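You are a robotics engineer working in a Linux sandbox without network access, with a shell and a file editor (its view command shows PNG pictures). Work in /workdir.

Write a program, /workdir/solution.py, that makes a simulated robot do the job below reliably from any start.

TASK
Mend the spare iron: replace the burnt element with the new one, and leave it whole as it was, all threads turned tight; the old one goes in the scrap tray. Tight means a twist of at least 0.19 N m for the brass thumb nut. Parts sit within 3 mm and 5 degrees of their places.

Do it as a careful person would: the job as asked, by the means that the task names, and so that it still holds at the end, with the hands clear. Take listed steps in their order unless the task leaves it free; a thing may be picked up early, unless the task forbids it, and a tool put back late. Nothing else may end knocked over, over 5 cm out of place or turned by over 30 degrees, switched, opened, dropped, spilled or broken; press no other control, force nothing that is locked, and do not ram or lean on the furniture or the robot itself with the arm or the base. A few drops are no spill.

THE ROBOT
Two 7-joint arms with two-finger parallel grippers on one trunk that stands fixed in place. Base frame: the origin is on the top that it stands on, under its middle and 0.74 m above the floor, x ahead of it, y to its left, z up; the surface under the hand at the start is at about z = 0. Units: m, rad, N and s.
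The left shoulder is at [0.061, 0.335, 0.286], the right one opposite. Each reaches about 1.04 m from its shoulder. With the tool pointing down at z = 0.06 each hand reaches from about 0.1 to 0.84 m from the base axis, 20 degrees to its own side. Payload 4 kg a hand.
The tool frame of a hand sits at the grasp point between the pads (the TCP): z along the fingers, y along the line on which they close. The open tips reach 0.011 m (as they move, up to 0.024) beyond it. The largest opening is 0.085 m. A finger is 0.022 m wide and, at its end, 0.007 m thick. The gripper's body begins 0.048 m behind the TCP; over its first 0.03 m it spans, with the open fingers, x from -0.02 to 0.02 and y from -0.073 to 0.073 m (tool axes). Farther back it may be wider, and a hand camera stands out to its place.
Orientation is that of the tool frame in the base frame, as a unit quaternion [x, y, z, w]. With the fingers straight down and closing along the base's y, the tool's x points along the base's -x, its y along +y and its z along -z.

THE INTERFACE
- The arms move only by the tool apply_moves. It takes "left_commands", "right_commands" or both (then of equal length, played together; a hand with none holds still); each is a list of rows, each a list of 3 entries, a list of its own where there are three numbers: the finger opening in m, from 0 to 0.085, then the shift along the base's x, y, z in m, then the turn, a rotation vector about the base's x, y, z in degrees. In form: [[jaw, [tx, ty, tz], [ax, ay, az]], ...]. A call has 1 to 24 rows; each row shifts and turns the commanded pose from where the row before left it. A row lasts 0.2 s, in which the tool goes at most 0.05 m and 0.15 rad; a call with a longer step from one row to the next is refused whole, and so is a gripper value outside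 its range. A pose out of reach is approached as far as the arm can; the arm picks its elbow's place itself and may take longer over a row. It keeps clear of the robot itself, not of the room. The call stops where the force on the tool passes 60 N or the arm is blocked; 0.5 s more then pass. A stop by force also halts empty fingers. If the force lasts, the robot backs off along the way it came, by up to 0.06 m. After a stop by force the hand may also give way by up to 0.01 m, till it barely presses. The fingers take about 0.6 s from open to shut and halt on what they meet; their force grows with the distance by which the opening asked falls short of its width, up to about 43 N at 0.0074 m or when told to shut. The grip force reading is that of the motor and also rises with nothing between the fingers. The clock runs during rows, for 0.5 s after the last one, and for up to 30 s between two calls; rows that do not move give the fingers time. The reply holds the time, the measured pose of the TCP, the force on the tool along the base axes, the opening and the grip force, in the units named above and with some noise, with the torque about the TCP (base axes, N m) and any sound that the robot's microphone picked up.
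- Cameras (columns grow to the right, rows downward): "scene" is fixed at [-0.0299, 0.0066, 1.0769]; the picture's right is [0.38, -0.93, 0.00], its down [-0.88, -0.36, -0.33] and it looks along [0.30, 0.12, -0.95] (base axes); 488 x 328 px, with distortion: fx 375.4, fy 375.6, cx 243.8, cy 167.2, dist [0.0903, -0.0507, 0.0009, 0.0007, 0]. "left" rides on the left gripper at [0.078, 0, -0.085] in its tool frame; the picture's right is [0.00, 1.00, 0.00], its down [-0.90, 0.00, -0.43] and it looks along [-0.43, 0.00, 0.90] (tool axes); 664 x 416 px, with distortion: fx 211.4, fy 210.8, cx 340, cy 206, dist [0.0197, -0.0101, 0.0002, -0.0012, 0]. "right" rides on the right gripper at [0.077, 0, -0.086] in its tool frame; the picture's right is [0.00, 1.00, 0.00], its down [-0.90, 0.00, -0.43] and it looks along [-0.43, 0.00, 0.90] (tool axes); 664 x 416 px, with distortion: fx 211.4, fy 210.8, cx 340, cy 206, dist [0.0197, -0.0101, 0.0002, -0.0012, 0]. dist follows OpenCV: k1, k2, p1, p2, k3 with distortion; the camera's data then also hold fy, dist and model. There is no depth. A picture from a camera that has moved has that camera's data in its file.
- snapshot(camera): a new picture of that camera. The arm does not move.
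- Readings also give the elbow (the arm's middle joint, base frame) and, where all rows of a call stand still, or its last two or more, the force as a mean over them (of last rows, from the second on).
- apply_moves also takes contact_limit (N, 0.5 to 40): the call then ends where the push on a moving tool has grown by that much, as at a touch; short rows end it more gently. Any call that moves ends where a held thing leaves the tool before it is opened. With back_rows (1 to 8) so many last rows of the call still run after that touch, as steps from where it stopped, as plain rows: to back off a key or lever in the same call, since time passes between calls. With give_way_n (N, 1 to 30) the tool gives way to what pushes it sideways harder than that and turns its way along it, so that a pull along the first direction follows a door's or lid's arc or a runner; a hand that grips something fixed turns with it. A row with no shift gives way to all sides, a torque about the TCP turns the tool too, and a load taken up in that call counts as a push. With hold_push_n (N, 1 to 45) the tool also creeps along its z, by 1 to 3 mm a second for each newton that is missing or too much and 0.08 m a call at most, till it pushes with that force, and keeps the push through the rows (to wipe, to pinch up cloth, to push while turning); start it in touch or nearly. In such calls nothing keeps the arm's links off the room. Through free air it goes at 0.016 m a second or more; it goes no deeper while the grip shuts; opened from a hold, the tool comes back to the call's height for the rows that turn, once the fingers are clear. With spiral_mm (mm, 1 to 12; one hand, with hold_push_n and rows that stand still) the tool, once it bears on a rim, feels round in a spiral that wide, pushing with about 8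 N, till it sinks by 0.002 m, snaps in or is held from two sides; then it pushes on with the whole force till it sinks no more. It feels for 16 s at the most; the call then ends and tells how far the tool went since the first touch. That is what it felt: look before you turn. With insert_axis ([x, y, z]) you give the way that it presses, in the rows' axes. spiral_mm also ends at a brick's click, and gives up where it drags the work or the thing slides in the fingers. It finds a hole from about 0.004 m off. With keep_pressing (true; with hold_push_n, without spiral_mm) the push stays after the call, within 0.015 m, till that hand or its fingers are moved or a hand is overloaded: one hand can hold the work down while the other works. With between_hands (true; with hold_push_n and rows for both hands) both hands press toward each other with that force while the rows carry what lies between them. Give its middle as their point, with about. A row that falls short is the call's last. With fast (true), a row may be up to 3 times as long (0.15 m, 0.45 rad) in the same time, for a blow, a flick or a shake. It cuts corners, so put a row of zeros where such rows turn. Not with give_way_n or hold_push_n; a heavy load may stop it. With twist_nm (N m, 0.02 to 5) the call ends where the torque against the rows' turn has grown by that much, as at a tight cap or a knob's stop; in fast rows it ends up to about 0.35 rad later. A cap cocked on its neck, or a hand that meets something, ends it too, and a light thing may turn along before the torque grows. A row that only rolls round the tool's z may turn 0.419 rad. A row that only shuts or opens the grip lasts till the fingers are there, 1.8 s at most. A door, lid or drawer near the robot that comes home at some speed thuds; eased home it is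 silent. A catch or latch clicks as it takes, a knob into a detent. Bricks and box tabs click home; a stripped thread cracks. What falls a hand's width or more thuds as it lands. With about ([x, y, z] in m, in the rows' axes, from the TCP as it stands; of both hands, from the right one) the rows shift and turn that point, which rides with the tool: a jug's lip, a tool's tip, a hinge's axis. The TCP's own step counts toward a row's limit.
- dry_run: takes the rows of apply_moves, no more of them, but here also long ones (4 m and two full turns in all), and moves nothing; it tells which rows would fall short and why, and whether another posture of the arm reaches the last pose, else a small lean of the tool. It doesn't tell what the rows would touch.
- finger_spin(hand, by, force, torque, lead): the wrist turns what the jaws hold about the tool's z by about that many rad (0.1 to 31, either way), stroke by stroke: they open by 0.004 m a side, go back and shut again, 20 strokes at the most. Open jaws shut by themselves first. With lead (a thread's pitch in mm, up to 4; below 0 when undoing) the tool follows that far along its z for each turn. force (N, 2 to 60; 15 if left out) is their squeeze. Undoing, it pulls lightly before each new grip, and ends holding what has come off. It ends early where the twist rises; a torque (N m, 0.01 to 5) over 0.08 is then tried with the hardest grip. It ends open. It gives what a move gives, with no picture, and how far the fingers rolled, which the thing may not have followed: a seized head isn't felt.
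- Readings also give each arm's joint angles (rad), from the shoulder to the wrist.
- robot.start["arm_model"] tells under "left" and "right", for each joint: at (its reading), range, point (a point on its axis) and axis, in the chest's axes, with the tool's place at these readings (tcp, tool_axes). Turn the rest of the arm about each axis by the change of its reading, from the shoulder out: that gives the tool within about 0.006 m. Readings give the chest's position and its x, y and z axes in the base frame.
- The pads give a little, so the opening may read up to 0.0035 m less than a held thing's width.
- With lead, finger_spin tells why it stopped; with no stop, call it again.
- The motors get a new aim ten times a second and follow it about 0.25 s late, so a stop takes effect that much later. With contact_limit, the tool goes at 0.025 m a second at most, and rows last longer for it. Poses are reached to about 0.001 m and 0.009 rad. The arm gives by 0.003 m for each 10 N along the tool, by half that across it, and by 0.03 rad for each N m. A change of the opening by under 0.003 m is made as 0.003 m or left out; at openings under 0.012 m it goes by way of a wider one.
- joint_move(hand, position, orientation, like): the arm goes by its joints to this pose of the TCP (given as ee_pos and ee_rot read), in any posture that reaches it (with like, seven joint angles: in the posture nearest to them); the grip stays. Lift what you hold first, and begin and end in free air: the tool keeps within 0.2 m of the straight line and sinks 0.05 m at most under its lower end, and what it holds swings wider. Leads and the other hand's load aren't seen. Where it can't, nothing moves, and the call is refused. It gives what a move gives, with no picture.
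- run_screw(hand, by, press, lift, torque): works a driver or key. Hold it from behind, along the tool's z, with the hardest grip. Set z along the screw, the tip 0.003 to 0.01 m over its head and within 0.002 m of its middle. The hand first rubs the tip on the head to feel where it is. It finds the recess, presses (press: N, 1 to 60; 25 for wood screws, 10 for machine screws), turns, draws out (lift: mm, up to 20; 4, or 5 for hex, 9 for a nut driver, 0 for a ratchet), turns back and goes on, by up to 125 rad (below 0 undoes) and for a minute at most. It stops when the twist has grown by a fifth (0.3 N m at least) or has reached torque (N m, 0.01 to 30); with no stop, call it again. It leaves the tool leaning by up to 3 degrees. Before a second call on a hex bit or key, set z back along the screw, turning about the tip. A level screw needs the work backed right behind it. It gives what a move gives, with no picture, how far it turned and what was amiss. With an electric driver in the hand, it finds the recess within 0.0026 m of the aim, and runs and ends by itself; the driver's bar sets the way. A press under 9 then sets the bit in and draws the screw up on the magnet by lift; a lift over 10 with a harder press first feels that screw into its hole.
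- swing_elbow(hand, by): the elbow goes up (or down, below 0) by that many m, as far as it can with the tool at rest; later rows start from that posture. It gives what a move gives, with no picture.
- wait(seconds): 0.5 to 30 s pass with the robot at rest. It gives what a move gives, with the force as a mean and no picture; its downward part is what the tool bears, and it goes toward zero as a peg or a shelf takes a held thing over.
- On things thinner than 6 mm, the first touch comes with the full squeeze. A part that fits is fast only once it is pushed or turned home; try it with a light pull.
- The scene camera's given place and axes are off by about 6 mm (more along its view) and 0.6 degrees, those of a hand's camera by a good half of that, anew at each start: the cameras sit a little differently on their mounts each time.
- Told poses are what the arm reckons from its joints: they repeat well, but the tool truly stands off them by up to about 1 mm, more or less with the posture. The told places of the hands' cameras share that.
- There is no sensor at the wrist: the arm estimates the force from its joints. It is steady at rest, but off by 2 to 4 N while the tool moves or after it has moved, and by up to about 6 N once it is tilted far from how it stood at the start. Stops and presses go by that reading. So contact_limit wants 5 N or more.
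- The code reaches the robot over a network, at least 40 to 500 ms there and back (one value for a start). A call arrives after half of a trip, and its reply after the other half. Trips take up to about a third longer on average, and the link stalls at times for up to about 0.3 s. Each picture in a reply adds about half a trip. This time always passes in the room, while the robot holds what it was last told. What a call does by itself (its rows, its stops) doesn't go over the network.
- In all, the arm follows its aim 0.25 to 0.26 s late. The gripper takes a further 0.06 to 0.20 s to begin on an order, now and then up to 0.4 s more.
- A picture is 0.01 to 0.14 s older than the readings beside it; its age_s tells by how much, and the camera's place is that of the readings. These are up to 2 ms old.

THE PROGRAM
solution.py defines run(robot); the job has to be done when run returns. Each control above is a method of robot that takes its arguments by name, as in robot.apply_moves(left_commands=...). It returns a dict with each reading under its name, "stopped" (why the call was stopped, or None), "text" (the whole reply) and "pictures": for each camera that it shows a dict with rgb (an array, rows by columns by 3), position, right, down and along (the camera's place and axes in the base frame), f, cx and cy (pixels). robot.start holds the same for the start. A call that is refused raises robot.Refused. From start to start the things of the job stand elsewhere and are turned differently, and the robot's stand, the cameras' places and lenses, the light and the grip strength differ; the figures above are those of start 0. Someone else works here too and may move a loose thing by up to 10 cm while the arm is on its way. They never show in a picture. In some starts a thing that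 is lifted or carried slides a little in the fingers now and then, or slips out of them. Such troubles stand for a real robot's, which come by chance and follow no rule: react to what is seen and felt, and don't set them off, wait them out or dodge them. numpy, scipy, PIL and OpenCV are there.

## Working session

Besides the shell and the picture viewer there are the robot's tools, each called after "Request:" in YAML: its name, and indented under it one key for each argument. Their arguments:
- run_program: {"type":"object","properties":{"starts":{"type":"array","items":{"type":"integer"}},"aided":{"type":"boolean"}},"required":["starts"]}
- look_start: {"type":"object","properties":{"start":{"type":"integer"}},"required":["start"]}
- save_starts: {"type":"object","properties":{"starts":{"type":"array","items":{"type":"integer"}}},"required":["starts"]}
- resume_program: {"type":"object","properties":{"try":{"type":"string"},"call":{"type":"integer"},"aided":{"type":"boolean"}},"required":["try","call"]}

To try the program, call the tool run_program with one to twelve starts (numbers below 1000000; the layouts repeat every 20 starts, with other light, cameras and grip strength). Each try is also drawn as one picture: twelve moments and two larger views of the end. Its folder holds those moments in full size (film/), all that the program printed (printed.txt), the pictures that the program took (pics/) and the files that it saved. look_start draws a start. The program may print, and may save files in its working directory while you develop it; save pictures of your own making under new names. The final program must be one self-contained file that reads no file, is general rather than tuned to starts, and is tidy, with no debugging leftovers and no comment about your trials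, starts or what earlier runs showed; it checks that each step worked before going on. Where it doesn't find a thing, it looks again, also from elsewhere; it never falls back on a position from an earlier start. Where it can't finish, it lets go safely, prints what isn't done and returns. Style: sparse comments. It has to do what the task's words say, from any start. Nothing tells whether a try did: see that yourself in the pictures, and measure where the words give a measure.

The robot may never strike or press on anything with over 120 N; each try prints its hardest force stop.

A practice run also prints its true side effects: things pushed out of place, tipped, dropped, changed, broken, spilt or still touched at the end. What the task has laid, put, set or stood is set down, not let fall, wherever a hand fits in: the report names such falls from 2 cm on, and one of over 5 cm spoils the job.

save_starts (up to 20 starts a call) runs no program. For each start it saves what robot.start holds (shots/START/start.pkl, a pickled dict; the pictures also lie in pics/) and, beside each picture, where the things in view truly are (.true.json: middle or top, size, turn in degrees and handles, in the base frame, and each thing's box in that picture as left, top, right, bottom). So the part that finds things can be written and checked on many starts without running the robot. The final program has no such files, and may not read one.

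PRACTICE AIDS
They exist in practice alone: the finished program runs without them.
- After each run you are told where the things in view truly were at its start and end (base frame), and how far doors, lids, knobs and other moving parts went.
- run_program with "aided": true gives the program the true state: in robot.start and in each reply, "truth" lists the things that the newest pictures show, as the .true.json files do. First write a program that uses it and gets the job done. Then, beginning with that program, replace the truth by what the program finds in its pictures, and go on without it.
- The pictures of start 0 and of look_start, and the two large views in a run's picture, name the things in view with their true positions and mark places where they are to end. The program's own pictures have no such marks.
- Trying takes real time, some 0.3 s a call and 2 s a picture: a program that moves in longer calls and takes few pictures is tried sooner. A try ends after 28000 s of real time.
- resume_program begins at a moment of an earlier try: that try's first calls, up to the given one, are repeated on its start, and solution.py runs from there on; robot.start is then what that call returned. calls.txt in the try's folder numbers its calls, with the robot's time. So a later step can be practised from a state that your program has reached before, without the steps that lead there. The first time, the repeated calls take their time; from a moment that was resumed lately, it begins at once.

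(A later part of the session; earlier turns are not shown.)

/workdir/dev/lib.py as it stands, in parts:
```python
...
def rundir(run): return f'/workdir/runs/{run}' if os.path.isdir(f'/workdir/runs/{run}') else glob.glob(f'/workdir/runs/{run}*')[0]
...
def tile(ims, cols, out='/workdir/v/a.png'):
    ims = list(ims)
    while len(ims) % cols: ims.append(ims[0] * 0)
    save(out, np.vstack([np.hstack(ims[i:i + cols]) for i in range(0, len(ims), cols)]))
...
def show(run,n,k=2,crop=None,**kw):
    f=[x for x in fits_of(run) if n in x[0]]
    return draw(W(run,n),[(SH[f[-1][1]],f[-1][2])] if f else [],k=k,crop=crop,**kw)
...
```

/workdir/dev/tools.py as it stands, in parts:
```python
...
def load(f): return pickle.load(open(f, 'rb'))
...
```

```bash
cd /workdir; awk '/===== 6/,/===== 7/' runs/033_start71/log.txt | cut -c1-240 | head -90
```

```text
 311  565.9  ===== 6 fit the new element
 311  565.9  plan new element [(231.9 173.0 20.2 y-89.92 t0.00)] [0 180] range(-20, 31, 5) -> [left (38.6 0.0 29.9 y-0.00 t175.00) (231.9 173.0 20.2 y-89.92 t0.00) True]
 311  565.9  take left new element (38.6 0.0 29.9 y-0.00 t175.00)
 314  574.0    !! swing_elbow {'hand': 'left', 'by': 0.017246022838065422} 
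 315  575.2    go (277.1 -201.5 79.4 y-107.91 t175.00) err (0.3 -0.1 -0.1 a0.2) F [2. 1. 0.]
 316  575.2    look 76 left (277.4 -201.6 79.3 y-107.75 t175.00) w 0.0461 F [1.8 0.6 0.4]
 316  575.2    settle [v76] new element (291.9 -160.8 -0.2 y-108.02 t0.01) d [-0.4  1.5  0.1] [-0.   -0.01 -0.11] met 0.94 vis 0.75
 317  578.6    feel left (280.0 -197.4 29.7 y-108.02 t175.00) -> 0.0000
 318  578.6    look 77 left (279.9 -197.3 29.7 y-107.75 t175.07) w 0.0461 F [1.2 0.7 0.8]
 318  578.6    settle [v77] new element (292.3 -160.9 0.1 y-107.95 t0.04) d [0.  0.4 0.3] [0.   0.04 0.07] met 0.89 vis 0.48
 319  580.3  lift left
 320  581.7    feel left (279.9 -197.4 44.7 y-107.97 t175.01) 20 -> 0.0000
 322  583.2    look 78 left (279.9 -197.3 70.0 y-107.75 t175.00) w 0.0239 F [ 0.7  0.1 -0.7]
 322  583.2  sight_iron left
 322  583.2    route left 0.115 0 of 1 rows 10 cost 0.000
 324  588.0    go (175.9 113.3 115.1 y-89.48 t174.97) err (0.4 -0.2 -0.1 a0.2) F [ 1.  0. -1.]
 325  588.0    look 79 left (176.3 113.1 115.0 y-89.60 t174.81) w 0.0239 F [ 1.2  0.5 -0.9]
 326  590.3    go (295.7 134.9 115.1 y-89.48 t174.97) err (-0.4 -0.7 0.6 a0.1) F [ 0.  1. -1.]
 327  590.3    look 80 left (295.3 134.2 115.7 y-89.60 t174.98) w 0.0239 F [ 0.4  1.3 -0.7]
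 328  591.7  TROUBLE the left arm was stopped: it fell short
 328  591.7  free_hands 
 329  592.5    put_aside left
 329  592.5      free_spot left (232.3 -127.0 0.0 y-89.92 t0.00) -> (162.4 -156.1 0.0 y-44.92 t0.00)
 329  592.5      set_down left (162.4 -156.1 0.0 y-44.92 t0.00)
 329  592.5        route left 0.116 14 of 15 rows 47 cost 0.000
 332  606.5        !! swing_elbow {'hand': 'left', 'by': 0.06900111850787272} 
 333  607.7        go (188.6 -184.0 70.1 y-44.48 t174.97) err (-0.2 -0.0 -0.8 a0.5) F [1. 0. 0.]
 333  607.7    give_up_load left
 333  607.7      free_spot left (162.5 -156.1 0.1 y-45.25 t0.31) -> (162.5 -156.1 0.1 y-45.25 t0.31)
 334  608.6      go (188.4 -184.0 90.4 y-44.82 t175.28) err (0.1 0.7 0.1 a0.1) F [ 1.  1. -0.]
 335  612.4      feel left (188.4 -184.0 30.4 y-44.82 t175.28) -> 0.0000
 335  612.4      release left
 340  627.1    !! joint_move {'hand': 'left'} 
 341  627.9  search new element
 341  627.9    look_round [ 0.25   -0.2267  0.    ] 0.2000
 345  640.0      !! swing_elbow {'hand': 'left', 'by': 0.039194866370348636} 
 346  640.0      look 81 left (249.6 -226.4 200.6 y-33.97 t179.89) w 0.0853 F [1.5 0.9 0.1]
 348  645.1      look 82 left (250.2 -226.7 199.5 y81.08 t179.64) w 0.0853 F [1.  0.7 0.5]
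 350  651.1      !! swing_elbow {'hand': 'left', 'by': 0.023370459627669593} 
 351  651.1      look 83 left (250.2 -227.2 199.4 y-164.02 t179.77) w 0.0853 F [ 1.3  0.  -0.8]
 351  651.1        settle [v81] new element (148.2 -174.3 -0.3 y-7.37 t0.02) d [ 1.3 -0.9 -0.3] [-0.   -0.02  0.63] met 0.98 vis 0.95
 351  651.1      pick_out new element [v81 v82 v83] -> True
 351  651.1      settle [v81 v82 v83] new element (148.2 -174.3 -1.2 y-7.37 t0.44) d [-0. -0. -0.] [0.   0.   0.01] met 0.93 vis 0.88
 351  651.1      settle [v81 v82 v83] new element (148.2 -174.4 -0.8 y-7.35 t0.08) d [ 0.1 -0.1 -0.6] [-0.02 -0.08  0.01] met 0.91 vis 0.88
 351  651.1    make_out new element [v81 v82 v83] -> True
 351  651.1  plan new element [(231.9 173.0 20.2 y-89.92 t0.00)] [0 180] range(-20, 31, 5) -> [left (38.6 0.0 29.9 y-0.00 t175.00) (231.9 173.0 20.2 y-89.92 t0.00) True]
 351  651.1  take left new element (38.6 0.0 29.9 y-0.00 t175.00)
 355  666.1    !! swing_elbow {'hand': 'left', 'by': 0.019039896369697162} 
 356  667.4    go (190.8 -179.8 78.7 y-7.37 t175.00) err (-0.6 0.0 -0.2 a0.2) F [1. 0. 1.]
 357  667.4    look 84 left (190.2 -179.8 78.5 y-7.24 t174.94) w 0.0463 F [0.6 0.5 0.7]
 357  667.4    settle [v84] new element (148.2 -174.1 -0.0 y-7.37 t0.02) d [0.  0.3 0.9] [ 0.   -0.02 -0.  ] met 0.96 vis 0.74
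 358  670.8    feel left (186.5 -179.0 29.9 y-7.37 t175.00) -> 0.0000
 359  670.8    look 85 left (186.6 -178.9 29.7 y-7.24 t174.94) w 0.0463 F [1.3 0.5 0.2]
 359  670.8    settle [v85] new element (148.4 -174.6 0.2 y-7.33 t0.04) d [ 0.3 -0.5  0.2] [0.01 0.03 0.04] met 0.92 vis 0.48
 360  672.7  lift left
 361  674.1    feel left (186.5 -179.0 44.8 y-7.35 t174.99) 20 -> 0.0000
 363  675.6    look 86 left (186.6 -178.8 70.3 y-7.23 t174.83) w 0.0239 F [ 0.   0.2 -0.3]
 363  675.6  sight_iron left
 363  675.6    route left 0.116 16 of 17 rows 41 cost 0.000
 366  687.8    !! swing_elbow {'hand': 'left', 'by': 0.05587101853458465} 
 367  689.6    go (176.8 112.7 115.0 y-89.93 t175.14) err (0.9 -0.1 -0.4 a0.2) F [ 1. -0. -1.]
 368  689.6    look 87 left (177.7 112.6 114.6 y-89.92 t174.98) w 0.0239 F [ 1.4 -0.3 -0.7]
 369  691.4    go (296.3 134.8 115.0 y-89.93 t175.14) err (0.7 -0.3 -0.4 a0.2) F [1. 1. 0.]
 370  691.4    look 88 left (297.0 134.5 114.6 y-89.92 t174.98) w 0.0239 F [1.1 1.4 0. ]
 371  692.6    go (231.3 134.7 115.0 y-89.93 t175.14) err (0.9 0.2 -0.5 a0.3) F [ 1. -0. -1.]
 371  692.6    settle [v87 v88] sole (232.5 172.4 20.1 y-90.34 t0.00) d [ 0.6  0.6 -0.1] [-0.    0.   -0.42] met 0.33 vis 0.37
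 371  692.6  TROUBLE the soleplate is not where it was
 371  692.6  free_hands 
 372  693.5    put_aside left
 372  693.5      free_spot left (232.3 -127.0 0.0 y-89.92 t0.00) -> (162.4 -156.1 0.0 y-44.92 t0.00)
 372  693.5      set_down left (162.4 -156.1 0.0 y-44.92 t0.00)
 372  693.5        route left 0.115 14 of 15 rows 47 cost 0.000
 375  708.3        !! swing_elbow {'hand': 'left', 'by': 0.06325066260183243} 
 376  709.3        go (189.0 -183.6 70.0 y-44.93 t175.14) err (0.1 -0.3 0.9 a0.3) F [ 2. -0. -0.]
 377  709.3        look 89 left (189.1 -183.9 70.9 y-44.71 t175.38) w 0.0239 F [ 2.  -0.2 -0.1]
 378  710.3        go (188.9 -183.7 67.2 y-44.93 t176.69) err (0.4 -0.1 0.4 a0.3) F [ 2.  1. -1.]
 379  712.9        feel left (188.9 -183.7 29.2 y-44.93 t176.69) -> 0.0000
 379  712.9        release left
 382  715.3        look 90 left (191.7 -185.9 78.9 y-44.67 t176.87) w 0.0379 F [ 1.6  1.3 -0.3]
 382  715.3        settle [v90] new element (162.5 -156.5 -0.0 y-44.73 t0.00) d [ 0.4 -0.1 -0. ] [-0.   -0.    0.18] met 0.95 vis 0.70
 385  726.9    !! joint_move {'hand': 'left'} 
 386  727.7  find_iron 
 389  731.9    look 91 left (233.1 69.7 199.5 y-179.77 t179.64) w 0.0853 F [1.9 0.8 0. ]
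 389  731.9    settle [v91] sole (217.1 165.6 20.2 y-86.44 t0.00) d [  7.3 -14.8   0. ] [-0.    0.    3.48] met 0.51 vis 0.56
 389  731.9    settle [v91] mat (231.5 70.1 -0.2 y90.09 t0.02) d [ 0.2 -0.2 -0.2] [ 0.01 -0.02  0.07] met 0.79 vis 0.67
 389  731.9    settle [v91] mat (231.4 89.5 -0.3 y90.16 t0.01) d [  0.  -12.6  -0.3] [-0.01 -0.    0.15] met 0.26 vis 0.67
 389  731.9    settle [v91] mat (231.6 69.9 -0.2 y90.00 t0.27) d [-19.6 -12.8  -0.2] [ 0.12 -0.25 -0.02] met 0.79 vis 0.67
 389  731.9  plan new element [(219.3 192.5 20.2 y-89.93 t0.00)] [0 180] range(-20, 31, 5) -> [left (41.6 -0.0 31.0 y180.00 t165.00) (219.3 192.5 20.2 y-89.93 t0.00) True]
 389  731.9  take left new element (41.6 -0.0 31.0 y180.00 t165.00)
 392  738.3    go (201.3 -194.9 79.3 y135.27 t165.00) err (0.2 -0.4 0.6 a0.3) F [2. 0. 2.]
```

```bash
cd /workdir; grep -n "T soleplate\|TROUBLE\|=====" runs/033_start71/log.txt | cut -c1-160; sed -n 320,336p runs/033_start71/calls.txt | cut -c1-400; ls runs/033_start71 | head -30
```

```text
1:   0    0.0  ===== 0 look over the bench
26:  18   49.8     T soleplate [0.23, 0.072, 0.038] -90.0 0
29:  18   49.8  ===== 1 take the heel nut off
86:  86  184.9  TROUBLE the heel nut slipped
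145: 139  278.7     T soleplate [0.23, 0.071, 0.038] -90.0 0
147: 139  278.7  ===== 2 take the nose nut off
204: 207  405.6  TROUBLE the nose nut slipped
257: 250  485.0     T soleplate [0.231, 0.071, 0.038] -90.0 0
258: 250  485.0  ===== 3 take the cover off
287: 268  508.2     T soleplate [0.231, 0.071, 0.038] -90.0 0
290: 268  508.2  ===== 4 take the pressure plate off
323: 288  532.2     T soleplate [0.231, 0.071, 0.038] -90.0 0
324: 288  532.2  ===== 5 put the burnt element in the scrap tray
356: 311  565.9     T soleplate [0.231, 0.071, 0.038] -90.0 0
358: 311  565.9  ===== 6 fit the new element
377: 328  591.7  TROUBLE the left arm was stopped: it fell short
424: 371  692.6  TROUBLE the soleplate is not where it was
464: 405  753.2  TROUBLE the soleplate is not where it was
503: 439  807.9  TROUBLE the soleplate is not where it was
545: 472  852.9  TROUBLE the soleplate is not where it was
587: 504  896.4  TROUBLE the soleplate is not where it was
625: 534  937.1  TROUBLE the soleplate is not where it was
633: 534  937.1     T soleplate [0.161, 0.043, 0.038] -158.0 0
635: 534  937.1  ===== 99 take the hands away
656: 547  953.3     T soleplate [0.161, 0.043, 0.038] -158.0 0
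320 581.7 s apply_moves
321 583.2 s apply_moves
322 583.3 s snapshot
323 587.0 s apply_moves
324 588.0 s apply_moves
325 588.1 s snapshot
326 590.3 s apply_moves
327 590.6 s snapshot
328 591.7 s apply_moves
329 592.5 s apply_moves
330 599.0 s apply_moves
331 604.2 s apply_moves
332 606.5 s swing_elbow
333 607.7 s apply_moves
334 608.6 s apply_moves
335 612.4 s apply_moves
336 613.8 s apply_moves
calls.txt
film
film.png
fits.pkl
log.txt
pics
printed.txt
solution.py
state1.pkl
state2.pkl
state3.pkl
state4.pkl
state5.pkl
state6.pkl
state99.pkl
v001.pkl
v002.pkl
v003.pkl
v004.pkl
v005.pkl
v006.pkl
v007.pkl
v008.pkl
v009.pkl
v010.pkl
v011.pkl
v012.pkl
v013.pkl
v014.pkl
v015.pkl
```

```bash
cd /workdir; awk '/===== 6/,/===== 7/' runs/033_start69/log.txt | cut -c1-200 | head -70; grep -n "T soleplate\|TROUBLE\|=====" runs/033_start69/log.txt | cut -c1-160;
```

```text
 306  650.3  ===== 6 fit the new element
 306  650.3  plan new element [(282.2 20.3 20.2 y-90.02 t0.00)] [0 180] range(-20, 31, 5) -> [left (35.4 0.0 29.9 y-0.00 t175.00) (282.2 20.3 20.2 y-90.02 t0.00) True]
 306  650.3  take left new element (35.4 0.0 29.9 y-0.00 t175.00)
 309  660.7    !! swing_elbow {'hand': 'left', 'by': 0.04597477840757214} 
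 310  662.4    go (272.4 -316.0 79.3 y-45.01 t175.00) err (-0.7 -0.2 -0.9 a0.2) F [ 2.  1. -2.]
 311  662.4    look 76 left (271.7 -316.2 78.4 y-45.08 t174.87) w 0.0461 F [ 2.2  1.4 -1.8]
 311  662.4    settle [v76] new element (249.4 -295.4 0.1 y-45.36 t0.06) d [ 0.2 -1.7  0.5] [-0.01 -0.06 -0.34] met 0.92 vis 0.77
 312  666.6    feel left (274.3 -320.6 30.1 y-45.36 t175.00) -> 0.0000
 313  666.6    look 77 left (273.9 -320.1 29.8 y-45.08 t174.87) w 0.0461 F [-0.2  0.4 -0.4]
 313  666.6    settle [v77] new element (249.4 -295.5 0.5 y-45.36 t0.03) d [ 0.1 -0.   0.4] [ 0.   -0.03  0.  ] met 0.98 vis 0.63
 314  668.8  lift left
 315  670.5    feel left (274.2 -320.5 45.0 y-45.30 t174.97) 20 -> 0.0000
 317  672.2    look 78 left (274.2 -320.4 69.7 y-45.59 t174.87) w 0.0240 F [ 0.6  0.5 -4. ]
 317  672.2  sight_iron left
 317  672.2    route left 0.115 0 of 1 rows 47 cost 0.000
 319  684.2  TROUBLE the left arm was stopped: it fell short
 319  684.2  free_hands 
 320  685.4    put_aside left
 320  685.4      free_spot left (282.2 -279.7 0.0 y-90.02 t0.00) -> (317.2 -259.7 0.0 y-90.02 t0.00)
 320  685.4      set_down left (317.2 -259.7 0.0 y-90.02 t0.00)
 320  685.4        route left 0.116 0 of 1 rows 9 cost 0.000
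 321  688.3    give_up_load left
 321  688.3      free_spot left (322.3 -260.2 0.9 y-88.10 t1.15) -> (153.2 -106.8 0.9 y-133.10 t1.15)
 321  688.3      route left 0.116 203 of 900 rows 24 cost 0.547
 323  698.7      !! swing_elbow {'hand': 'left', 'by': 0.026414464425941198} 
 324  699.8      go (128.9 -132.4 90.6 y-133.32 t174.59) err (0.2 0.0 0.4 a0.3) F [-0.  3. -1.]
 325  703.9      feel left (128.9 -132.4 30.6 y-133.32 t174.59) -> 0.0000
 325  703.9      release left
 330  717.6    !! joint_move {'hand': 'left'} 
 331  718.7  search new element
 331  718.7    look_round [ 0.25   -0.1798  0.    ] 0.2000
 335  729.8      !! swing_elbow {'hand': 'left', 'by': 0.024789562134637566} 
 336  729.8      look 79 left (250.7 -178.9 200.5 y16.91 t179.77) w 0.0851 F [-1.1  1.8 -2.3]
 338  734.9      look 80 left (249.9 -179.7 200.1 y132.10 t179.77) w 0.0851 F [ 0.6  2.5 -1.4]
 340  741.7      !! swing_elbow {'hand': 'left', 'by': 0.016212407054293387} 
 341  741.7      look 81 left (249.9 -179.8 200.3 y-113.26 t179.68) w 0.0851 F [ 0.7  2.6 -0.3]
 341  741.7        settle [v80] new element (153.7 -107.2 -0.2 y-133.22 t0.04) d [ 1.1  2.9 -0.2] [ 0.03 -0.02 -1.22] met 0.79 vis 0.71
 341  741.7      pick_out new element [v79 v80 v81] -> True
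 341  741.7      settle [v79 v80 v81] new element (153.9 -107.7 0.2 y-133.11 t0.88) d [-0.  0.  0.] [ 0.    0.01 -0.01] met 0.83 vis 0.64
 341  741.7      settle [v79 v80 v81] new element (153.9 -107.7 0.0 y-133.24 t0.08) d [0.3 0.6 0.2] [ 0.07 -0.04 -0.02] met 0.81 vis 0.64
 341  741.7    make_out new element [v79 v80 v81] -> True
 341  741.7  plan new element [(282.2 20.3 20.2 y-90.02 t0.00)] [0 180] range(-20, 31, 5) -> [left (37.0 0.0 29.0 y180.00 t180.00) (282.2 20.3 20.2 y-90.02 t0.00) True]
 341  741.7  take left new element (37.0 0.0 29.0 y180.00 t180.00)
 345  757.7    go (128.6 -134.7 79.3 y46.89 t180.00) err (-0.6 -0.1 -0.1 a0.4) F [-2.  1. -0.]
 346  757.7    look 82 left (128.0 -134.8 79.2 y47.03 t179.64) w 0.0461 F [-1.5  0.9 -0.4]
 346  757.7    settle [v82] new element (154.3 -107.9 0.1 y-133.21 t0.02) d [-0.1  0.5 -0.2] [ 0.   -0.02 -0.1 ] met 0.89 vis 0.72
 347  761.8    feel left (129.0 -134.9 29.1 y46.79 t180.00) -> 0.0000
 348  761.8    look 83 left (128.8 -134.8 29.2 y47.13 t179.64) w 0.0461 F [ 1.6  0.8 -1.1]
 348  761.8    settle [v83] new element (154.3 -107.8 0.2 y-133.17 t0.00) d [-0.  -0.   0.1] [0.   0.   0.04] met 0.86 vis 0.63
 349  763.9  lift left
 350  766.3    feel left (128.9 -134.8 44.1 y46.86 t179.93) 20 -> 0.0000
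 352  768.0    look 84 left (128.6 -135.0 68.3 y46.67 t179.89) w 0.0240 F [ 1.3  0.7 -4.4]
 352  768.0  sight_iron left
 352  768.0    route left 0.179 448 of 900 rows 14 cost 0.470
 354  774.9    go (281.0 -16.6 114.1 y90.21 t179.94) err (-1.2 -0.0 -0.3 a0.2) F [ 1.  1. -2.]
 355  776.2    go (216.0 -16.5 114.1 y90.21 t179.94) err (0.0 0.6 -0.7 a0.2) F [ 2.  1. -2.]
 356  776.2    look 85 left (216.0 -15.9 113.4 y90.08 t179.89) w 0.0240 F [ 1.9  0.8 -2.4]
 357  778.6    go (346.0 -16.6 114.1 y90.21 t179.94) err (0.3 -0.3 -0.4 a0.2) F [-0.  2. -2.]
 358  778.6    look 86 left (346.3 -16.9 113.7 y90.08 t179.89) w 0.0240 F [-0.5  1.5 -2.5]
 359  780.5    go (281.0 -16.6 114.1 y90.21 t179.94) err (-1.2 0.4 0.0 a0.2) F [ 0. -0. -2.]
 359  780.5    settle [v85 v86] sole (283.0 18.5 19.4 y-90.30 t0.00) d [ 1.7  0.7 -0.8] [ 0.   -0.   -0.28] met 0.41 vis 0.38
 359  780.5  TROUBLE the soleplate is not where it was
 359  780.5  free_hands 
 360  781.7    put_aside left
 360  781.7      free_spot left (282.2 -279.7 0.0 y-90.02 t0.00) -> (142.2 -24.7 0.0 y-90.02 t0.00)
 360  781.7      set_down left (142.2 -24.7 0.0 y-90.02 t0.00)
 360  781.7        route left 0.114 0 of 1 rows 5 cost 0.000
 362  785.6        go (140.9 -61.6 69.1 y90.21 t179.94) err (-0.3 0.2 -0.5 a0.2) F [ 1.  2. -1.]
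 363  785.6        look 87 left (140.6 -61.4 68.6 y90.16 t179.84) w 0.0240 F [ 0.9  1.7 -0.9]
 364  787.4        go (141.2 -61.2 65.5 y90.19 t179.91) err (-0.4 -0.1 -0.0 a0.2) F [-1.  2.  0.]
1:   0    0.0  ===== 0 look over the bench
27:  19   57.8     T soleplate [0.28, -0.078, 0.038] -90.0 0
30:  19   57.8  ===== 1 take the heel nut off
89:  86  203.5  TROUBLE the heel nut slipped
148: 135  303.5     T soleplate [0.281, -0.08, 0.038] -90.0 0
149: 135  303.5  ===== 2 take the nose nut off
208: 204  454.6  TROUBLE the nose nut slipped
259: 244  543.8     T soleplate [0.281, -0.081, 0.038] -90.0 0
260: 244  543.8  ===== 3 take the cover off
290: 263  576.3     T soleplate [0.281, -0.081, 0.038] -90.0 0
293: 263  576.3  ===== 4 take the pressure plate off
325: 282  606.1     T soleplate [0.281, -0.081, 0.038] -90.0 0
326: 282  606.1  ===== 5 put the burnt element in the scrap tray
359: 306  650.3     T soleplate [0.281, -0.081, 0.038] -90.0 0
361: 306  650.3  ===== 6 fit the new element
376: 319  684.2  TROUBLE the left arm was stopped: it fell short
422: 359  780.5  TROUBLE the soleplate is not where it was
462: 392  839.3  TROUBLE the soleplate is not where it was
501: 425  896.3  TROUBLE the soleplate is not where it was
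564: 474  972.0     T soleplate [0.31, -0.096, 0.038] -75.0 0
567: 474  972.0  ===== 7 fit the pressure plate
612: 509 1030.6     T soleplate [0.31, -0.096, 0.038] -75.0 0
615: 509 1030.6  ===== 8 fit the cover
659: 541 1070.6     T soleplate [0.31, -0.096, 0.038] -75.0 0
662: 541 1070.6  ===== 9 screw the heel nut on tight
808: 692 1438.0     T soleplate [0.31, -0.096, 0.038] -75.0 0
811: 692 1438.0  ===== 10 screw the nose nut on tight
916: 800 1670.2     T soleplate [0.311, -0.096, 0.038] -75.0 0
918: 800 1670.2  ===== 99 take the hands away
924: 802 1673.2     T soleplate [0.311, -0.096, 0.038] -75.0 0
```

```bash
cd /workdir; cat dev/tail.py; cat dev/lib.py; cat dev/r1.py
```

```text
# ======== development only
import pickle, sys, time, traceback, os
np.set_printoptions(suppress=True, linewidth=220, precision=4)
LOG = open('log.txt', 'w', buffering=1)
DEV = dict(calls=0, t=0.0, n=0, truth=None, depth=0, reply=None)
def log(*a): print('%4d %6.1f ' % (DEV['calls'], DEV['t']) + '  ' * DEV['depth'], *a, file=LOG)
def ps(p):
    if isinstance(p, Pose): return '(%.1f %.1f %.1f y%.2f t%.2f)' % (*p.p * 1000, p.yaw, p.tilt)
    if isinstance(p, Part): return p.name
    if isinstance(p, Arm): return p.side
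    if isinstance(p, View): return 'v%s' % p.n
    if isinstance(p, (list, tuple)): return '[' + ' '.join(ps(x) for x in p[:6]) + ']'
    if isinstance(p, (float, np.floating)): return '%.4f' % p
    if isinstance(p, Shape): return getattr(p, 'name', 'shape')
    return str(p)
PARTS = [MAT, TRAY, BURNT, NEW, PLATE, COVER, *NUTS]
for p in PARTS: p.shape.name = p.name
COVER.held.name, SOLE.name = 'cover held', 'sole'
_turned = Shape.turned
def turned(self, R):
    s = _turned(self, R); s.R = R; return s
Shape.turned = turned
class Proxy:
    def __init__(self, robot): self._r = robot; self.start = robot.start; self.Refused = robot.Refused
    def __getattr__(self, name):
        def call(**kw):
            DEV['calls'] += 1
            try: r = getattr(self._r, name)(**kw)
            except self.Refused as e: log('REFUSED', name, e); raise
            DEV['t'] = r.get('time', DEV['t']); DEV['truth'] = r.get('truth') or DEV['truth']; DEV['reply'] = r
            extra = [l for l in r.get('text', '').split('\n') if l and not l.startswith(('left_', 'right_', 'chest', 'time', 'pictures', 'truth')) and 'joints allow' not in l]
            if name != 'snapshot' and (extra or name != 'apply_moves'): log('!!', name, {k: v for k, v in kw.items() if 'comm' not in k and k not in ('position', 'like', 'orientation')}, ' | '.join(extra)[:330])
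            return r
        return call
_look = Arm.look
def look(self):
    picture = self.robot.snapshot(camera=self.side)['pictures'][self.side]
    v = View(picture, self.pose, self.width, self.mount); DEV['n'] += 1; v.n = DEV['n']
    pic = dict(picture); pic['rgb'] = cv2.imencode('.png', picture['rgb'])[1]
    pickle.dump(dict(pic=pic, p=self.pose.p, R=self.pose.R, w=self.width, q=self.joints, side=self.side, mount=self.mount, truth=DEV['truth']), open('v%03d.pkl' % v.n, 'wb'))
    log('look', v.n, self.side, ps(self.pose), 'w %.4f' % self.width, 'F', self.force.round(1))
    return v
Arm.look = look
def traced(owner, name, enter=True):
    f = getattr(owner, name) if owner else globals()[name]
    def g(*a, **k):
        args = ' '.join(ps(x) for x in (a[1:] if owner in (Bench, Job) else a))
        if enter: log(name, args)
        DEV['depth'] += 1
        try: r = f(*a, **k)
        finally: DEV['depth'] -= 1
        if not enter: log(name, args, '->', ps(r))
        return r
    if owner: setattr(owner, name, g)
    else: globals()[name] = g
for n in 'calibrate search take lift release set_down find_iron look_round'.split(): traced(Bench, n)
for n in 'pick_out free_spot plan element_clings make_out spot_nut inspect plan_nut'.split(): traced(Bench, n, False)
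for n in 'sight_iron get_past start_nut put_aside free_hands give_up_load'.split(): traced(Job, n)
traced(Arm, 'feel', False); traced(Arm, 'weigh', False); traced(None, 'calibrate', False)
_go, _spin, _travel = Arm.go, Arm.spin, Bench.travel
def go(self, target, step=0.04):
    _go(self, target, step); log('go', ps(target), 'err (%.1f %.1f %.1f a%.1f)' % (*(self.pose.p - target.p) * 1e3, gap(self.pose, target)[1]), 'F', self.force.round(0))
def spin(self, d):
    b = self.pose; _spin(self, d); log('spin %.0f' % d, 'got %.1f' % wrap(self.pose.yaw - b.yaw - d), 'drift', ((self.pose.p - b.p) * 1e3).round(1), 'F', self.force.round(0), 'T', DEV['reply'][self.side + '_ft_torque'], 'w', self.width)
_route, _rows_along, ROUTES = Arm.route, rows_along, []
def route(self, *a):
    r = _route(self, *a); ROUTES.append((a[1], r[0], self)); return r
def rows_along(places, turns):
    r = _rows_along(places, turns); k = [i for i, x in enumerate(ROUTES) if x[1] is places][0]; loc = sys._getframe(1).f_locals
    if len(ROUTES) > 3 or ROUTES[k][2].load: log('route', ROUTES[k][2].side, '%.3f' % ROUTES[k][0], k, 'of', len(ROUTES), 'rows', len(r), 'cost %.3f' % loc['best'][0])
    del ROUTES[:]; return r
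Arm.go, Arm.spin, Arm.route = go, spin, route
_settle = settle
def settle(views, shape, pose, spread, nudge=0.004):
    r0 = _settle(views, shape, pose, spread, nudge); d = pose.inv() @ r0[0]; r = (Pose(r0[0].p, shape.R), *r0[1:]) if hasattr(shape, 'R') else r0
    log('settle', ps(views), ps(shape), ps(r[0]), 'd', (d.p * 1e3).round(1), np.degrees(rotvec(d.R)).round(2), 'met %.2f vis %.2f' % tuple(r[1:]))
    FITS.append(([v.n for v in views], ps(shape), r[0].p, r[0].R, r[1], r[2])); pickle.dump(FITS, open('fits.pkl', 'wb'))
    return r0
FITS = []
RNG = np.random.default_rng(0)
DROP = dict(left=None, count=0)
_lift, _follow = Bench.lift, Arm.follow
def lift(self, arm):
    DROP['left'] = None
    key = 'nut' if arm.load in NUTS else {BURNT: 'burnt', NEW: 'new', PLATE: 'plate', COVER: 'cover'}[arm.load]
    if DROP['count'] < DROPS.get('max', 3) and RNG.random() < DROPS.get(key, 0):
        DROP['left'] = RNG.uniform(0.02, 0.25 if key != 'nut' else 0.16); DROP['part'] = arm.load
    _lift(self, arm)
def follow(self, path, **options):
    if DROP['left'] is not None and self.load is DROP['part']:
        poses = [self.aim] + path; way = np.cumsum([np.linalg.norm(b.p - a.p) for a, b in zip(poses, poses[1:])])
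        if way[-1] > DROP['left']:
            k = int(np.argmax(way > DROP['left'])); DROP['left'] = None; DROP['count'] += 1
            _follow(self, path[:k + 1], **options)
            if self.load in NUTS and DROPS.get('tip'):
                back = self.aim; _follow(self, line(back, Pose(back.p + [0, 0, 0.01], back.R @ rot_y(-RNG.uniform(20, 60)))))
            log('DROP', self.load.name, ps(self.pose @ self.hold)); print('injected drop of', self.load.name, ps(self.pose @ self.hold))
            self.jaw = self.width + 0.01; _follow(self, [self.aim]); self.jaw = 0.0; _follow(self, [self.aim])
            return 'the held thing left the tool'
        DROP['left'] -= way[-1]
    return _follow(self, path, **options)
Bench.lift, Arm.follow = lift, follow
def state(job):
    P = lambda p: (p.p.tolist(), p.R.tolist())
    return dict(where={p.name: P(v) for p, v in job.where.items()}, iron=P(job.iron), table=cv2.imencode('.png', job.table)[1].tobytes(), busy=job.arms.index(job.busy), mounts=[a.mount.tolist() for a in job.arms], jaws=[a.jaw for a in job.arms], calls=DEV['calls'])
_attempt = attempt
def attempt(job, name, step, arguments, tries=7):
    names = [s[0] for s in job.steps()]; k = names.index(name) if name in names else 99
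    if k < FIRST or LAST < k < 99 or k in SKIP: return True
    if STATE and k == FIRST:
        P = lambda p: Pose(p[0], np.array(p[1]))
        job.where = {p: P(STATE['where'][p.name]) for p in PARTS if p.name in STATE['where']}; job.iron = P(STATE['iron'])
        job.table = cv2.imdecode(np.frombuffer(STATE['table'], np.uint8), 0); job.busy = job.arms[STATE['busy']]; DEV['calls'] = STATE['calls']
        for a, m, j in zip(job.arms, STATE['mounts'], STATE['jaws']): a.mount, a.jaw = np.array(m), j
    if job.iron is not None: pickle.dump(state(job), open('state%d.pkl' % k, 'wb'))
    log('=====', k, name)
    def logged(*a):
        try: step(*a)
        except Trouble as t: log('TROUBLE', t); raise
    ok = _attempt(job, name, logged, arguments, min(tries, TRIES))
    for t in DEV['truth'] or []:
        if 'foot_top_z' in t and 'leaflet' not in t['name']: log('   T', t['name'], t['centre'], t['yaw'], t['tilt'])
    if k == LAST or not ok: print('step', k, 'ok' if ok else 'FAILED', 't', DEV['t'], 'calls', DEV['calls'])
    return ok
_run = run
def run(robot):
    global RNG
    p = Proxy(robot); RNG = np.random.default_rng(int(robot.start['pictures']['left']['rgb'].sum()) + DROPS.get('seed', 0) if 'left' in robot.start.get('pictures', {}) else 1)
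    if STATE:
        p.start = dict(robot.start); p.start.update(robot.wait(seconds=0.5)); STATE['calls'] += 1
        p.start.setdefault('arm_model', ARM_MODEL)
    try: _run(p)
    except Exception: log(traceback.format_exc()); print(traceback.format_exc()[-900:])
import sys, glob, pickle, os
sys.path.insert(0, '/workdir/dev')
from tools import save, up, grid, load
for _f in sorted(glob.glob('/workdir/src/[a-g]_*.py')): exec(compile(open(_f).read(), _f, 'exec'))
np.set_printoptions(suppress=True, linewidth=200, precision=3)
def view(f, mount=None):
    d = load(f); pic = dict(d['pic'])
    if pic['rgb'].ndim < 3: pic['rgb'] = cv2.imdecode(pic['rgb'], 1)
    if mount is None: mount = d.get('mount', np.zeros(6))
    v = View(pic, Pose(d['p'], d['R']), d['w'], mount); v.truth = d.get('truth'); v.name = f; v.side = d.get('side'); v.mount = mount; return v
def rundir(run): return f'/workdir/runs/{run}' if os.path.isdir(f'/workdir/runs/{run}') else glob.glob(f'/workdir/runs/{run}*')[0]
def mounts_of(run):
    fs = sorted(glob.glob(rundir(run) + '/state*.pkl'))
    return dict(zip(('left', 'right'), np.array(load(fs[-1])['mounts']))) if fs else {}
def W(run, n):
    f = f'{rundir(run)}/v{n:03d}.pkl'; return view(f, mounts_of(run).get(load(f)['side']))
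def fits_of(run): return [(ns, name, Pose(p, R), met, vis) for ns, name, p, R, met, vis in load(rundir(run) + '/fits.pkl')]
def ps(p): return '(%.1f %.1f %.1f y%.2f t%.2f)' % (*p.p * 1000, p.yaw, p.tilt)
def draw(v, items=(), k=2, crop=None, mask=True, gam=1):
    im = up(v.rgb, k)
    if gam != 1: im = (255 * (im / 255.) ** gam).astype(np.uint8)
    if mask:
        cs, _ = cv2.findContours(up(v.mask, k), cv2.RETR_LIST, cv2.CHAIN_APPROX_SIMPLE); cv2.drawContours(im, cs, -1, (0, 255, 255), 1)
    for shape, pose in items:
        t = trace(v, shape, pose, 2); m = misses(v, shape, pose, t)
        for p, mm, w in zip(v.project(shape.seen_from(v, pose, t[0])[0]), m, t[3]):
            cv2.circle(im, tuple(int(round(c * 16)) for c in (p + .5) * k - .5), 14, (0, 255, 0) if abs(mm) < .7 and w > .3 else (255, 0, 0), -1, cv2.LINE_AA, 4)
    if crop: im = im[crop[1] * k:crop[3] * k, crop[0] * k:crop[2] * k]
    im = np.ascontiguousarray(im); cv2.putText(im, v.name[-28:], (4, 14), 0, 0.5, (255, 255, 0), 1)
    return im
def tile(ims, cols, out='/workdir/v/a.png'):
    ims = list(ims)
    while len(ims) % cols: ims.append(ims[0] * 0)
    save(out, np.vstack([np.hstack(ims[i:i + cols]) for i in range(0, len(ims), cols)]))
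def rect(v, pose, x0, x1, y0, y1, z, res=0.2, ticks=True, gam=0.8, side=False):
    a = np.arange(x0, x1, res) + res / 2; b = np.arange(y1, y0, -res) - res / 2
    X, Y = np.meshgrid(a, b)
    P = np.stack([X, np.full_like(X, z), Y] if side else [X, Y, np.full_like(X, z)], -1) * MM
    im = v.sample(v.rgb, v.project(pose.at(P)), cv2.INTER_CUBIC); im = (255 * (im / 255.) ** gam).astype(np.uint8)
    return grid(im, (x1 - x0) * MM, (y1 - y0) * MM, res * MM, (x0 + x1) / 2 * MM, (y0 + y1) / 2 * MM, 1, -1) if ticks else im
MOUNTS = pickle.load(open('/workdir/dev/mounts.pkl', 'rb'))
def V(run, name, key=None):
    f = glob.glob(f'/workdir/runs/{run}*/{name}.pkl')[0]
    return view(f, MOUNTS[key][0])
def tpose(v, name, back, z):
    t = [t for t in v.truth if name in t['name'] and 'foot_top_z' in t][0]
    return Pose([*t['centre'][:2], z], yaw=t['yaw']) @ Pose([-back * MM, 0, 0])
SH={p.name:p.shape for p in (MAT,TRAY,BURNT,NEW,PLATE,COVER,*NUTS)}; SH['cover held']=COVER.held; SH['sole']=SOLE
def show(run,n,k=2,crop=None,**kw):
    f=[x for x in fits_of(run) if n in x[0]]
    return draw(W(run,n),[(SH[f[-1][1]],f[-1][2])] if f else [],k=k,crop=crop,**kw)
PARTS={p.name:p for p in (MAT,TRAY,BURNT,NEW,PLATE,COVER,*NUTS)}
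def table_of(run,k=99):
    S=load(f'{rundir(run)}/state{k}.pkl'); t=cv2.imdecode(np.frombuffer(S['table'],np.uint8),0); im=np.dstack([t*200]*3).astype(np.uint8)
    for n,(p,R) in S['where'].items():
        cv2.polylines(im,[np.stack(cell(PARTS[n].at(Pose(p,np.array(R)))[0][:len(PARTS[n].footprint)])[::-1],1).astype(np.int32)],True,(255,0,0))
    for b in ([0,0],[.061,.335],[.061,-.335]): cv2.circle(im,[int(c) for c in cell(b)[::-1]],30,(0,128,255))
    return np.ascontiguousarray(im[:,150:520][::-1])
import json
def P(run, n, mounts, opening=0.085):
    """a picture of a final-build run"""
    f = glob.glob(f'/workdir/runs/{run}/pics/{n:03d}_*.png')[0]; pic = json.load(open(f[:-4] + '.json')); side = f[:-4].split('_')[-1]
    pic['rgb'] = cv2.imread(f)[..., ::-1].copy()
    u, _, vt = np.linalg.svd(np.array([pic[k] for k in ('right', 'down', 'along')], float).T)
    ref = W(mounts, 1 if side == 'left' else 2); tool = Pose(pic['position'], u @ vt) @ ref.told.inv() @ ref.tool
    v = View(pic, tool, opening, mounts_of(mounts)[side]); v.name = f; v.side = side; return v
exec(open('/workdir/dev/lib.py').read())
class Rb: pass
def bench(run,k,st):
    Rb.start=load(f'shots/{st%20}/start.pkl'); job=Job(Rb); S=load(f'{rundir(run)}/state{k}.pkl'); P=lambda p: Pose(p[0],np.array(p[1]))
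    job.where={PARTS[n]:P(p) for n,p in S['where'].items()}; job.iron=P(S['iron']); job.table=cv2.imdecode(np.frombuffer(S['table'],np.uint8),0); return job
if __name__=='__main__':
    job=bench('023_start0',5,0); arm=job.arms[1]; d=load(rundir('023_start0')+'/v067.pkl')
    arm.aim=arm.pose=Pose(d['p'],d['R']); arm.joints=d['q']; arm.load=BURNT; arm.hold=grip_on(BURNT,0,-15).inv(); print(d['q'], load(rundir('023_start0')+'/v068.pkl')['q'])
    target=job.hand_for(arm,Pose([.2949,.3237,.004],yaw=108.65),.05)
    path=arm.route(target,.181,(0,.5),-.06)
    h=job.heights(BURNT); im=np.dstack([(h/0.3*255).clip(0,255).astype(np.uint8)]*3)
    for p in path[::4]:
        q=(p@arm.hold).at(BURNT.footprint); cv2.polylines(im,[np.stack(cell(q)[::-1],1).astype(np.int32)],True,(255,0,0)); print(ps(p), q[40].round(3))
    save('v/a.png',up(np.ascontiguousarray(im[250:650,150:520][::-1]),2))
```

```bash
cd /workdir; cat > dev/q1.py <<'E'
exec(open('/workdir/dev/lib.py').read())
ims=[]
for run,ns in (('033_start71',(79,80,87,88)),('033_start69',(85,86))):
    for n in ns:
        try: ims.append(show(run,n,k=1))
        except Exception as e: print(e)
        print(run,n,np.degrees(load(f'{rundir(run)}/v{n:03d}.pkl')['q']).round(0), [ (t['name'],t['centre'],t['yaw']) for t in load(f'{rundir(run)}/v{n:03d}.pkl')['truth'] if 'sole' in t['name'] and 'yaw' in t])
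tile(ims,2)
E
python dev/q1.py; cat src/b_view.py
```

```text
033_start71 79 [  89.   16.   30.  135.   -9.   36. -143.] [('soleplate', [0.231, 0.071, 0.038], -90.0)]
033_start71 80 [  67.   21.   31.  126.  -11.   39. -120.] [('soleplate', [0.231, 0.071, 0.038], -90.0)]
033_start71 87 [  92.   17.   35.  135.  -11.   36. -139.] [('soleplate', [0.161, 0.043, 0.038], -159.0)]
033_start71 88 [  70.   22.   35.  126.  -13.   39. -116.] [('soleplate', [0.161, 0.043, 0.038], -159.0)]
033_start69 85 [ 53.  27. -18. 115.  12.  40.  12.] [('soleplate', [0.31, -0.096, 0.038], -75.0)]
033_start69 86 [ 40.  34. -16. 101.  12.  47.  29.] [('soleplate', [0.31, -0.096, 0.038], -75.0)]


# ---------------------------------------------------------------- pictures

class View:
    """A hand camera's picture, with the correction of the camera's mount."""

    def __init__(self, picture, tool, opening, mount):
        self.rgb = picture['rgb']
        self.light = (self.rgb.astype(np.float32) / 255) ** 2.2
        self.focal = np.array([picture['f'], picture['fy']])
        self.middle = np.array([picture['cx'], picture['cy']])
        self.dist = np.array(picture['dist'], float)
        u, _, vt = np.linalg.svd(np.array([picture[k] for k in ('right', 'down', 'along')], float).T)
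        self.told = Pose(picture['position'], u @ vt)
        self.tool, self.opening = tool, opening
        self.set_mount(mount)

    def set_mount(self, mount):
        self.camera = self.told @ Pose(mount[:3], rot(mount[3:]))
        self.mask = np.pad(np.full(np.subtract(self.rgb.shape[:2], 6), 255, np.uint8), 3)
        self.mask = self.without(self.tool.at(body) for body in gripper_bodies(self.opening)).mask

    def without(self, bodies):
        """The same view with these convex bodies masked out."""
        view = copy.copy(self)
        view.mask = self.mask.copy()
        for body in bodies:
            body = body[(body - self.camera.p) @ self.camera.R[:, 2] > 0.005]
            if len(body) > 2:
                corners = self.project(body, clip=False).clip(-5000, 5000)
                cv2.fillConvexPoly(view.mask, cv2.convexHull(corners.round().astype(np.int32)), 0)
        return view

    def project(self, points, clip=True):
        d = (points - self.camera.p) @ self.camera.R
        depth = np.maximum(d[..., 2], 1e-3)
        x, y = d[..., 0] / depth, d[..., 1] / depth
        k1, k2, p1, p2, k3 = self.dist
        r2 = np.minimum(x * x + y * y, 4.5)
        k = 1 + r2 * (k1 + r2 * (k2 + r2 * k3))
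        uv = np.stack([x * k + 2 * p1 * x * y + p2 * (r2 + 2 * x * x),
                       y * k + 2 * p2 * x * y + p1 * (r2 + 2 * y * y)], -1) * self.focal + self.middle
        return np.where((r2 >= 4.5)[..., None], -1e3, uv) if clip else uv

    def sample(self, image, uv, how=cv2.INTER_LINEAR):
        uv = np.asarray(uv, np.float32)
        if uv.ndim == 2:
            return cv2.remap(image, uv[None], None, how)[0]
        return cv2.remap(image, uv, None, how)

    def shows(self, uv):
        return self.sample(self.mask, uv, cv2.INTER_NEAREST) > 0

    def from_above(self, z, middle, reach, step):
        """The plane at height z as a map: columns run along x, rows along y."""
        ticks = np.arange(-reach, reach + step / 2, step)
        x, y = np.meshgrid(middle[0] + ticks, middle[1] + ticks)
        points = np.stack([x, y, np.full_like(x, z)], -1)
        uv = self.project(points)
        return self.sample(self.rgb, uv, cv2.INTER_CUBIC).astype(np.float32), self.shows(uv), points


def gripper_bodies(opening):
    """Boxes in the tool frame that enclose the gripper."""
    def slab(*sections):
        return np.array([[x, y, z] for half, near, far, z in sections for x in (-half, half) for y in (near, far)])

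    gap, tip = opening / 2, tip_length(opening)
    palm = slab((0.008, -0.04, 0.04, -0.048), (0.033, -0.04, 0.04, -0.068))
    finger = [slab((0.011, gap, gap + 0.008, tip), (0.011, gap, gap + 0.009, tip - 0.038)),
              slab((0.008, gap + 0.006, gap + 0.013, tip - 0.018), (0.013, gap + 0.005, gap + 0.026, tip - 0.05)),
              slab((0.018, gap + 0.003, gap + 0.024, tip - 0.047), (0.018, 0.008, 0.06, -0.085))]
    return [palm] + [link * [1, side, 1] for side in (1, -1) for link in finger]


def tip_length(opening):
    return 0.0245 - 0.0135 * (opening / 0.085) ** 2.5


class Shape:
    """Points along a thing's edges and dark lines. With green, only edges that are green inside count."""

    FIELDS = 'points', 'tangents', 'sign', 'line', 'facing', 'slant', 'radius'

    def __init__(self, *strokes, green=False):
        self.green = green
        for name, columns in zip(self.FIELDS, zip(*strokes)):
            setattr(self, name, np.concatenate(columns))

    def turned(self, R):
        shape = copy.copy(self)
        shape.points, shape.tangents, shape.facing = self.points @ R.T, self.tangents @ R.T, self.facing @ R.T
        return shape

    def seen_from(self, view, pose, index=slice(None)):
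        points, tangents = pose.at(self.points[index]), self.tangents[index] @ pose.R.T
        return points + self.radius[index, None] * unit(np.cross(tangents, view.camera.p - points)), tangents


def stroke(corners, z, step=3, closed=True, sign=0, line=False, side=0, up=0, slant=0.0, trim=0.0, radius=0.0):
    """Edge points along a polygon in mm.

    sign is 1 where an anticlockwise polygon is dark inside. side 1 keeps the edges that face away from
    the camera, -1 those that face it; up 1 keeps them when seen from above, -1 from below, and more
    steeply than the slant. With a radius, the polygon is the axis of a rod.
    """
    corners = np.array([(*c, z)[:3] for c in corners], float)
    points, tangents = [], []
    for a, b in zip(corners, np.roll(corners, -1, 0) if closed else corners[1:]):
        length = np.linalg.norm(b - a)
        count = max(1, round(length * (1 - 2 * trim) / step))
        share = trim + (1 - 2 * trim) * (np.arange(count) + 0.5) / count
        points.append(a + (b - a) * share[:, None])
        tangents.append(np.tile((b - a) / length, (count, 1)))
    points, tangents = np.vstack(points) * MM, np.vstack(tangents)
    each = np.ones(len(points))
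    facing = np.cross(UP, tangents) * side + UP * up
    return points, tangents, each * sign, each * line > 0, facing, each * slant, each * radius * MM


def circle(x, y, radius, count=16):
    a = np.arange(count) * 2 * np.pi / count
    return np.stack([np.cos(a), np.sin(a)], 1) * radius / np.cos(np.pi / count) + [x, y]


def box(x0, x1, y0, y1):
    return [(x0, y0), (x1, y0), (x1, y1), (x0, y1)]


def trace(view, shape, pose, reach):
    """Searches across each point of the shape for its edge or line in the picture."""
    points, tangents = shape.seen_from(view, pose)
    uv = view.project(points)
    along = unit(view.project(points + 1e-4 * tangents) - uv)
    across = along[:, ::-1] * [-1, 1]
    seen = view.shows(uv) & view.shows(uv + 2 * across) & view.shows(uv - 2 * across)
    seen &= np.sum(unit(view.camera.p - points) * (shape.facing @ pose.R.T), 1) >= shape.slant
    index = np.flatnonzero(seen)
    if not len(index):
        return index, np.zeros((0, 2)), np.zeros((0, 2)), np.zeros(0)
    uv, along, across = uv[index], along[index], across[index]
    offsets = np.arange(-reach - 2, reach + 2.25, 0.5)
    spots = uv[:, None] + across[:, None] * offsets[:, None]
    profile = sum(view.sample(view.light, spots + k * along[:, None], cv2.INTER_CUBIC) for k in (-1, 0, 1)) / 3
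    profile /= (profile.mean((1, 2), keepdims=True).clip(0) + 0.004) ** 0.55
    slope = profile[:, 4:-2] - profile[:, 2:-4]
    sign = shape.sign[index, None]
    response = np.linalg.norm(slope, axis=2) * (slope[..., 0] * sign >= 0)
    if shape.green:
        green = np.log((profile[..., 1].clip(0) + 0.01) / (profile[..., 0].clip(0) + 0.01))
        response *= green[:, :-6] - green[:, 6:] > 0.35
    grey = profile.mean(2)
    valley = np.minimum(grey[:, 6:], grey[:, :-6]) + (grey[:, 6:] + grey[:, :-6]) / 2 - 2 * grey[:, 3:-3]
    response = np.where(shape.line[index, None], valley, response) * view.shows(spots[:, 3:-3])
    before, here, after = response[:, :-2], response[:, 1:-1], response[:, 2:]
    offsets = offsets[4:-4]
    best = np.argmax(here * ((here >= before) & (here > after)) / (1 + (offsets / reach * 1.5) ** 2), 1)
    a, b, c = (r[np.arange(len(best)), best] for r in (before, here, after))
    peak = (b >= a) & (b > c)
    shift = offsets[best] + 0.25 * (a - c) / np.minimum(a - 2 * b + c, -1e-9) * peak
    return index, uv + across * shift[:, None], across, np.clip((b - 0.015) / 0.06, 0, 1) * peak


def misses(view, shape, pose, traced):
    index, found, across, _ = traced
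    return np.sum((view.project(shape.seen_from(view, pose, index)[0]) - found) * across, 1)


def solve(residuals, size, prior, scale):
    """Gauss-Newton with Cauchy weights; residuals(x) gives misses and their weights."""
    x = np.zeros(size)
    miss, weight = residuals(x)
    jacobian = np.stack([(residuals(x + 1e-6 * e)[0] - miss) / 1e-6 for e in np.eye(size)], 1)
    offset, spread = prior
    for _ in range(8):
        w = weight / (1 + ((miss + jacobian @ x) / scale) ** 2) / (1 + scale ** 2)
        x = -np.linalg.solve(jacobian.T @ (jacobian * w[:, None]) + np.diag(spread ** -2.0),
                             jacobian.T @ (w * miss) + offset / spread ** 2)
    return x


class Fit(collections.namedtuple('Fit', 'pose met shown', defaults=(None, 0.0, 0.0))):
    """A shape's pose, the share of its visible edges that were met, and the share that is visible."""

    def sure(self, least=0.58):
        return self.met > least and self.shown > 0.11


def best_of(fits):
    return max(fits, key=lambda result: result.met, default=Fit())


def fit(views, shape, pose, spread, reaches=(6, 4, 3, 2, 2)):
    """Moves the shape onto its edges. spread: freedom along and about its axes in mm and degrees."""
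    spread = np.array(spread, float) * ([MM] * 3 + [np.pi / 180] * 3)
    middle = shape.points.mean(0)
    start, total = pose, np.zeros(6)

    def placed(x):
        turn = rot(x[3:])
        return start @ Pose(middle + x[:3] - turn @ middle, turn)

    for reach in reaches:
        traces = [trace(view, shape, pose, reach) for view in views]
        weight = np.concatenate([t[3] for t in traces])
        if weight.sum() < 6:
            return Fit(pose)

        def residuals(x):
            trial = placed(total + x)
            return np.concatenate([misses(v, shape, trial, t) for v, t in zip(views, traces)]), weight

        total = total + solve(residuals, 6, (total, spread), reach / 5)
        pose = placed(total)
    miss, _ = residuals(np.zeros(6))
    met = np.mean((abs(miss) < 0.7) * np.minimum(1, 2 * weight))
    return Fit(pose, met, len(weight) / len(shape.points) / len(views))
```

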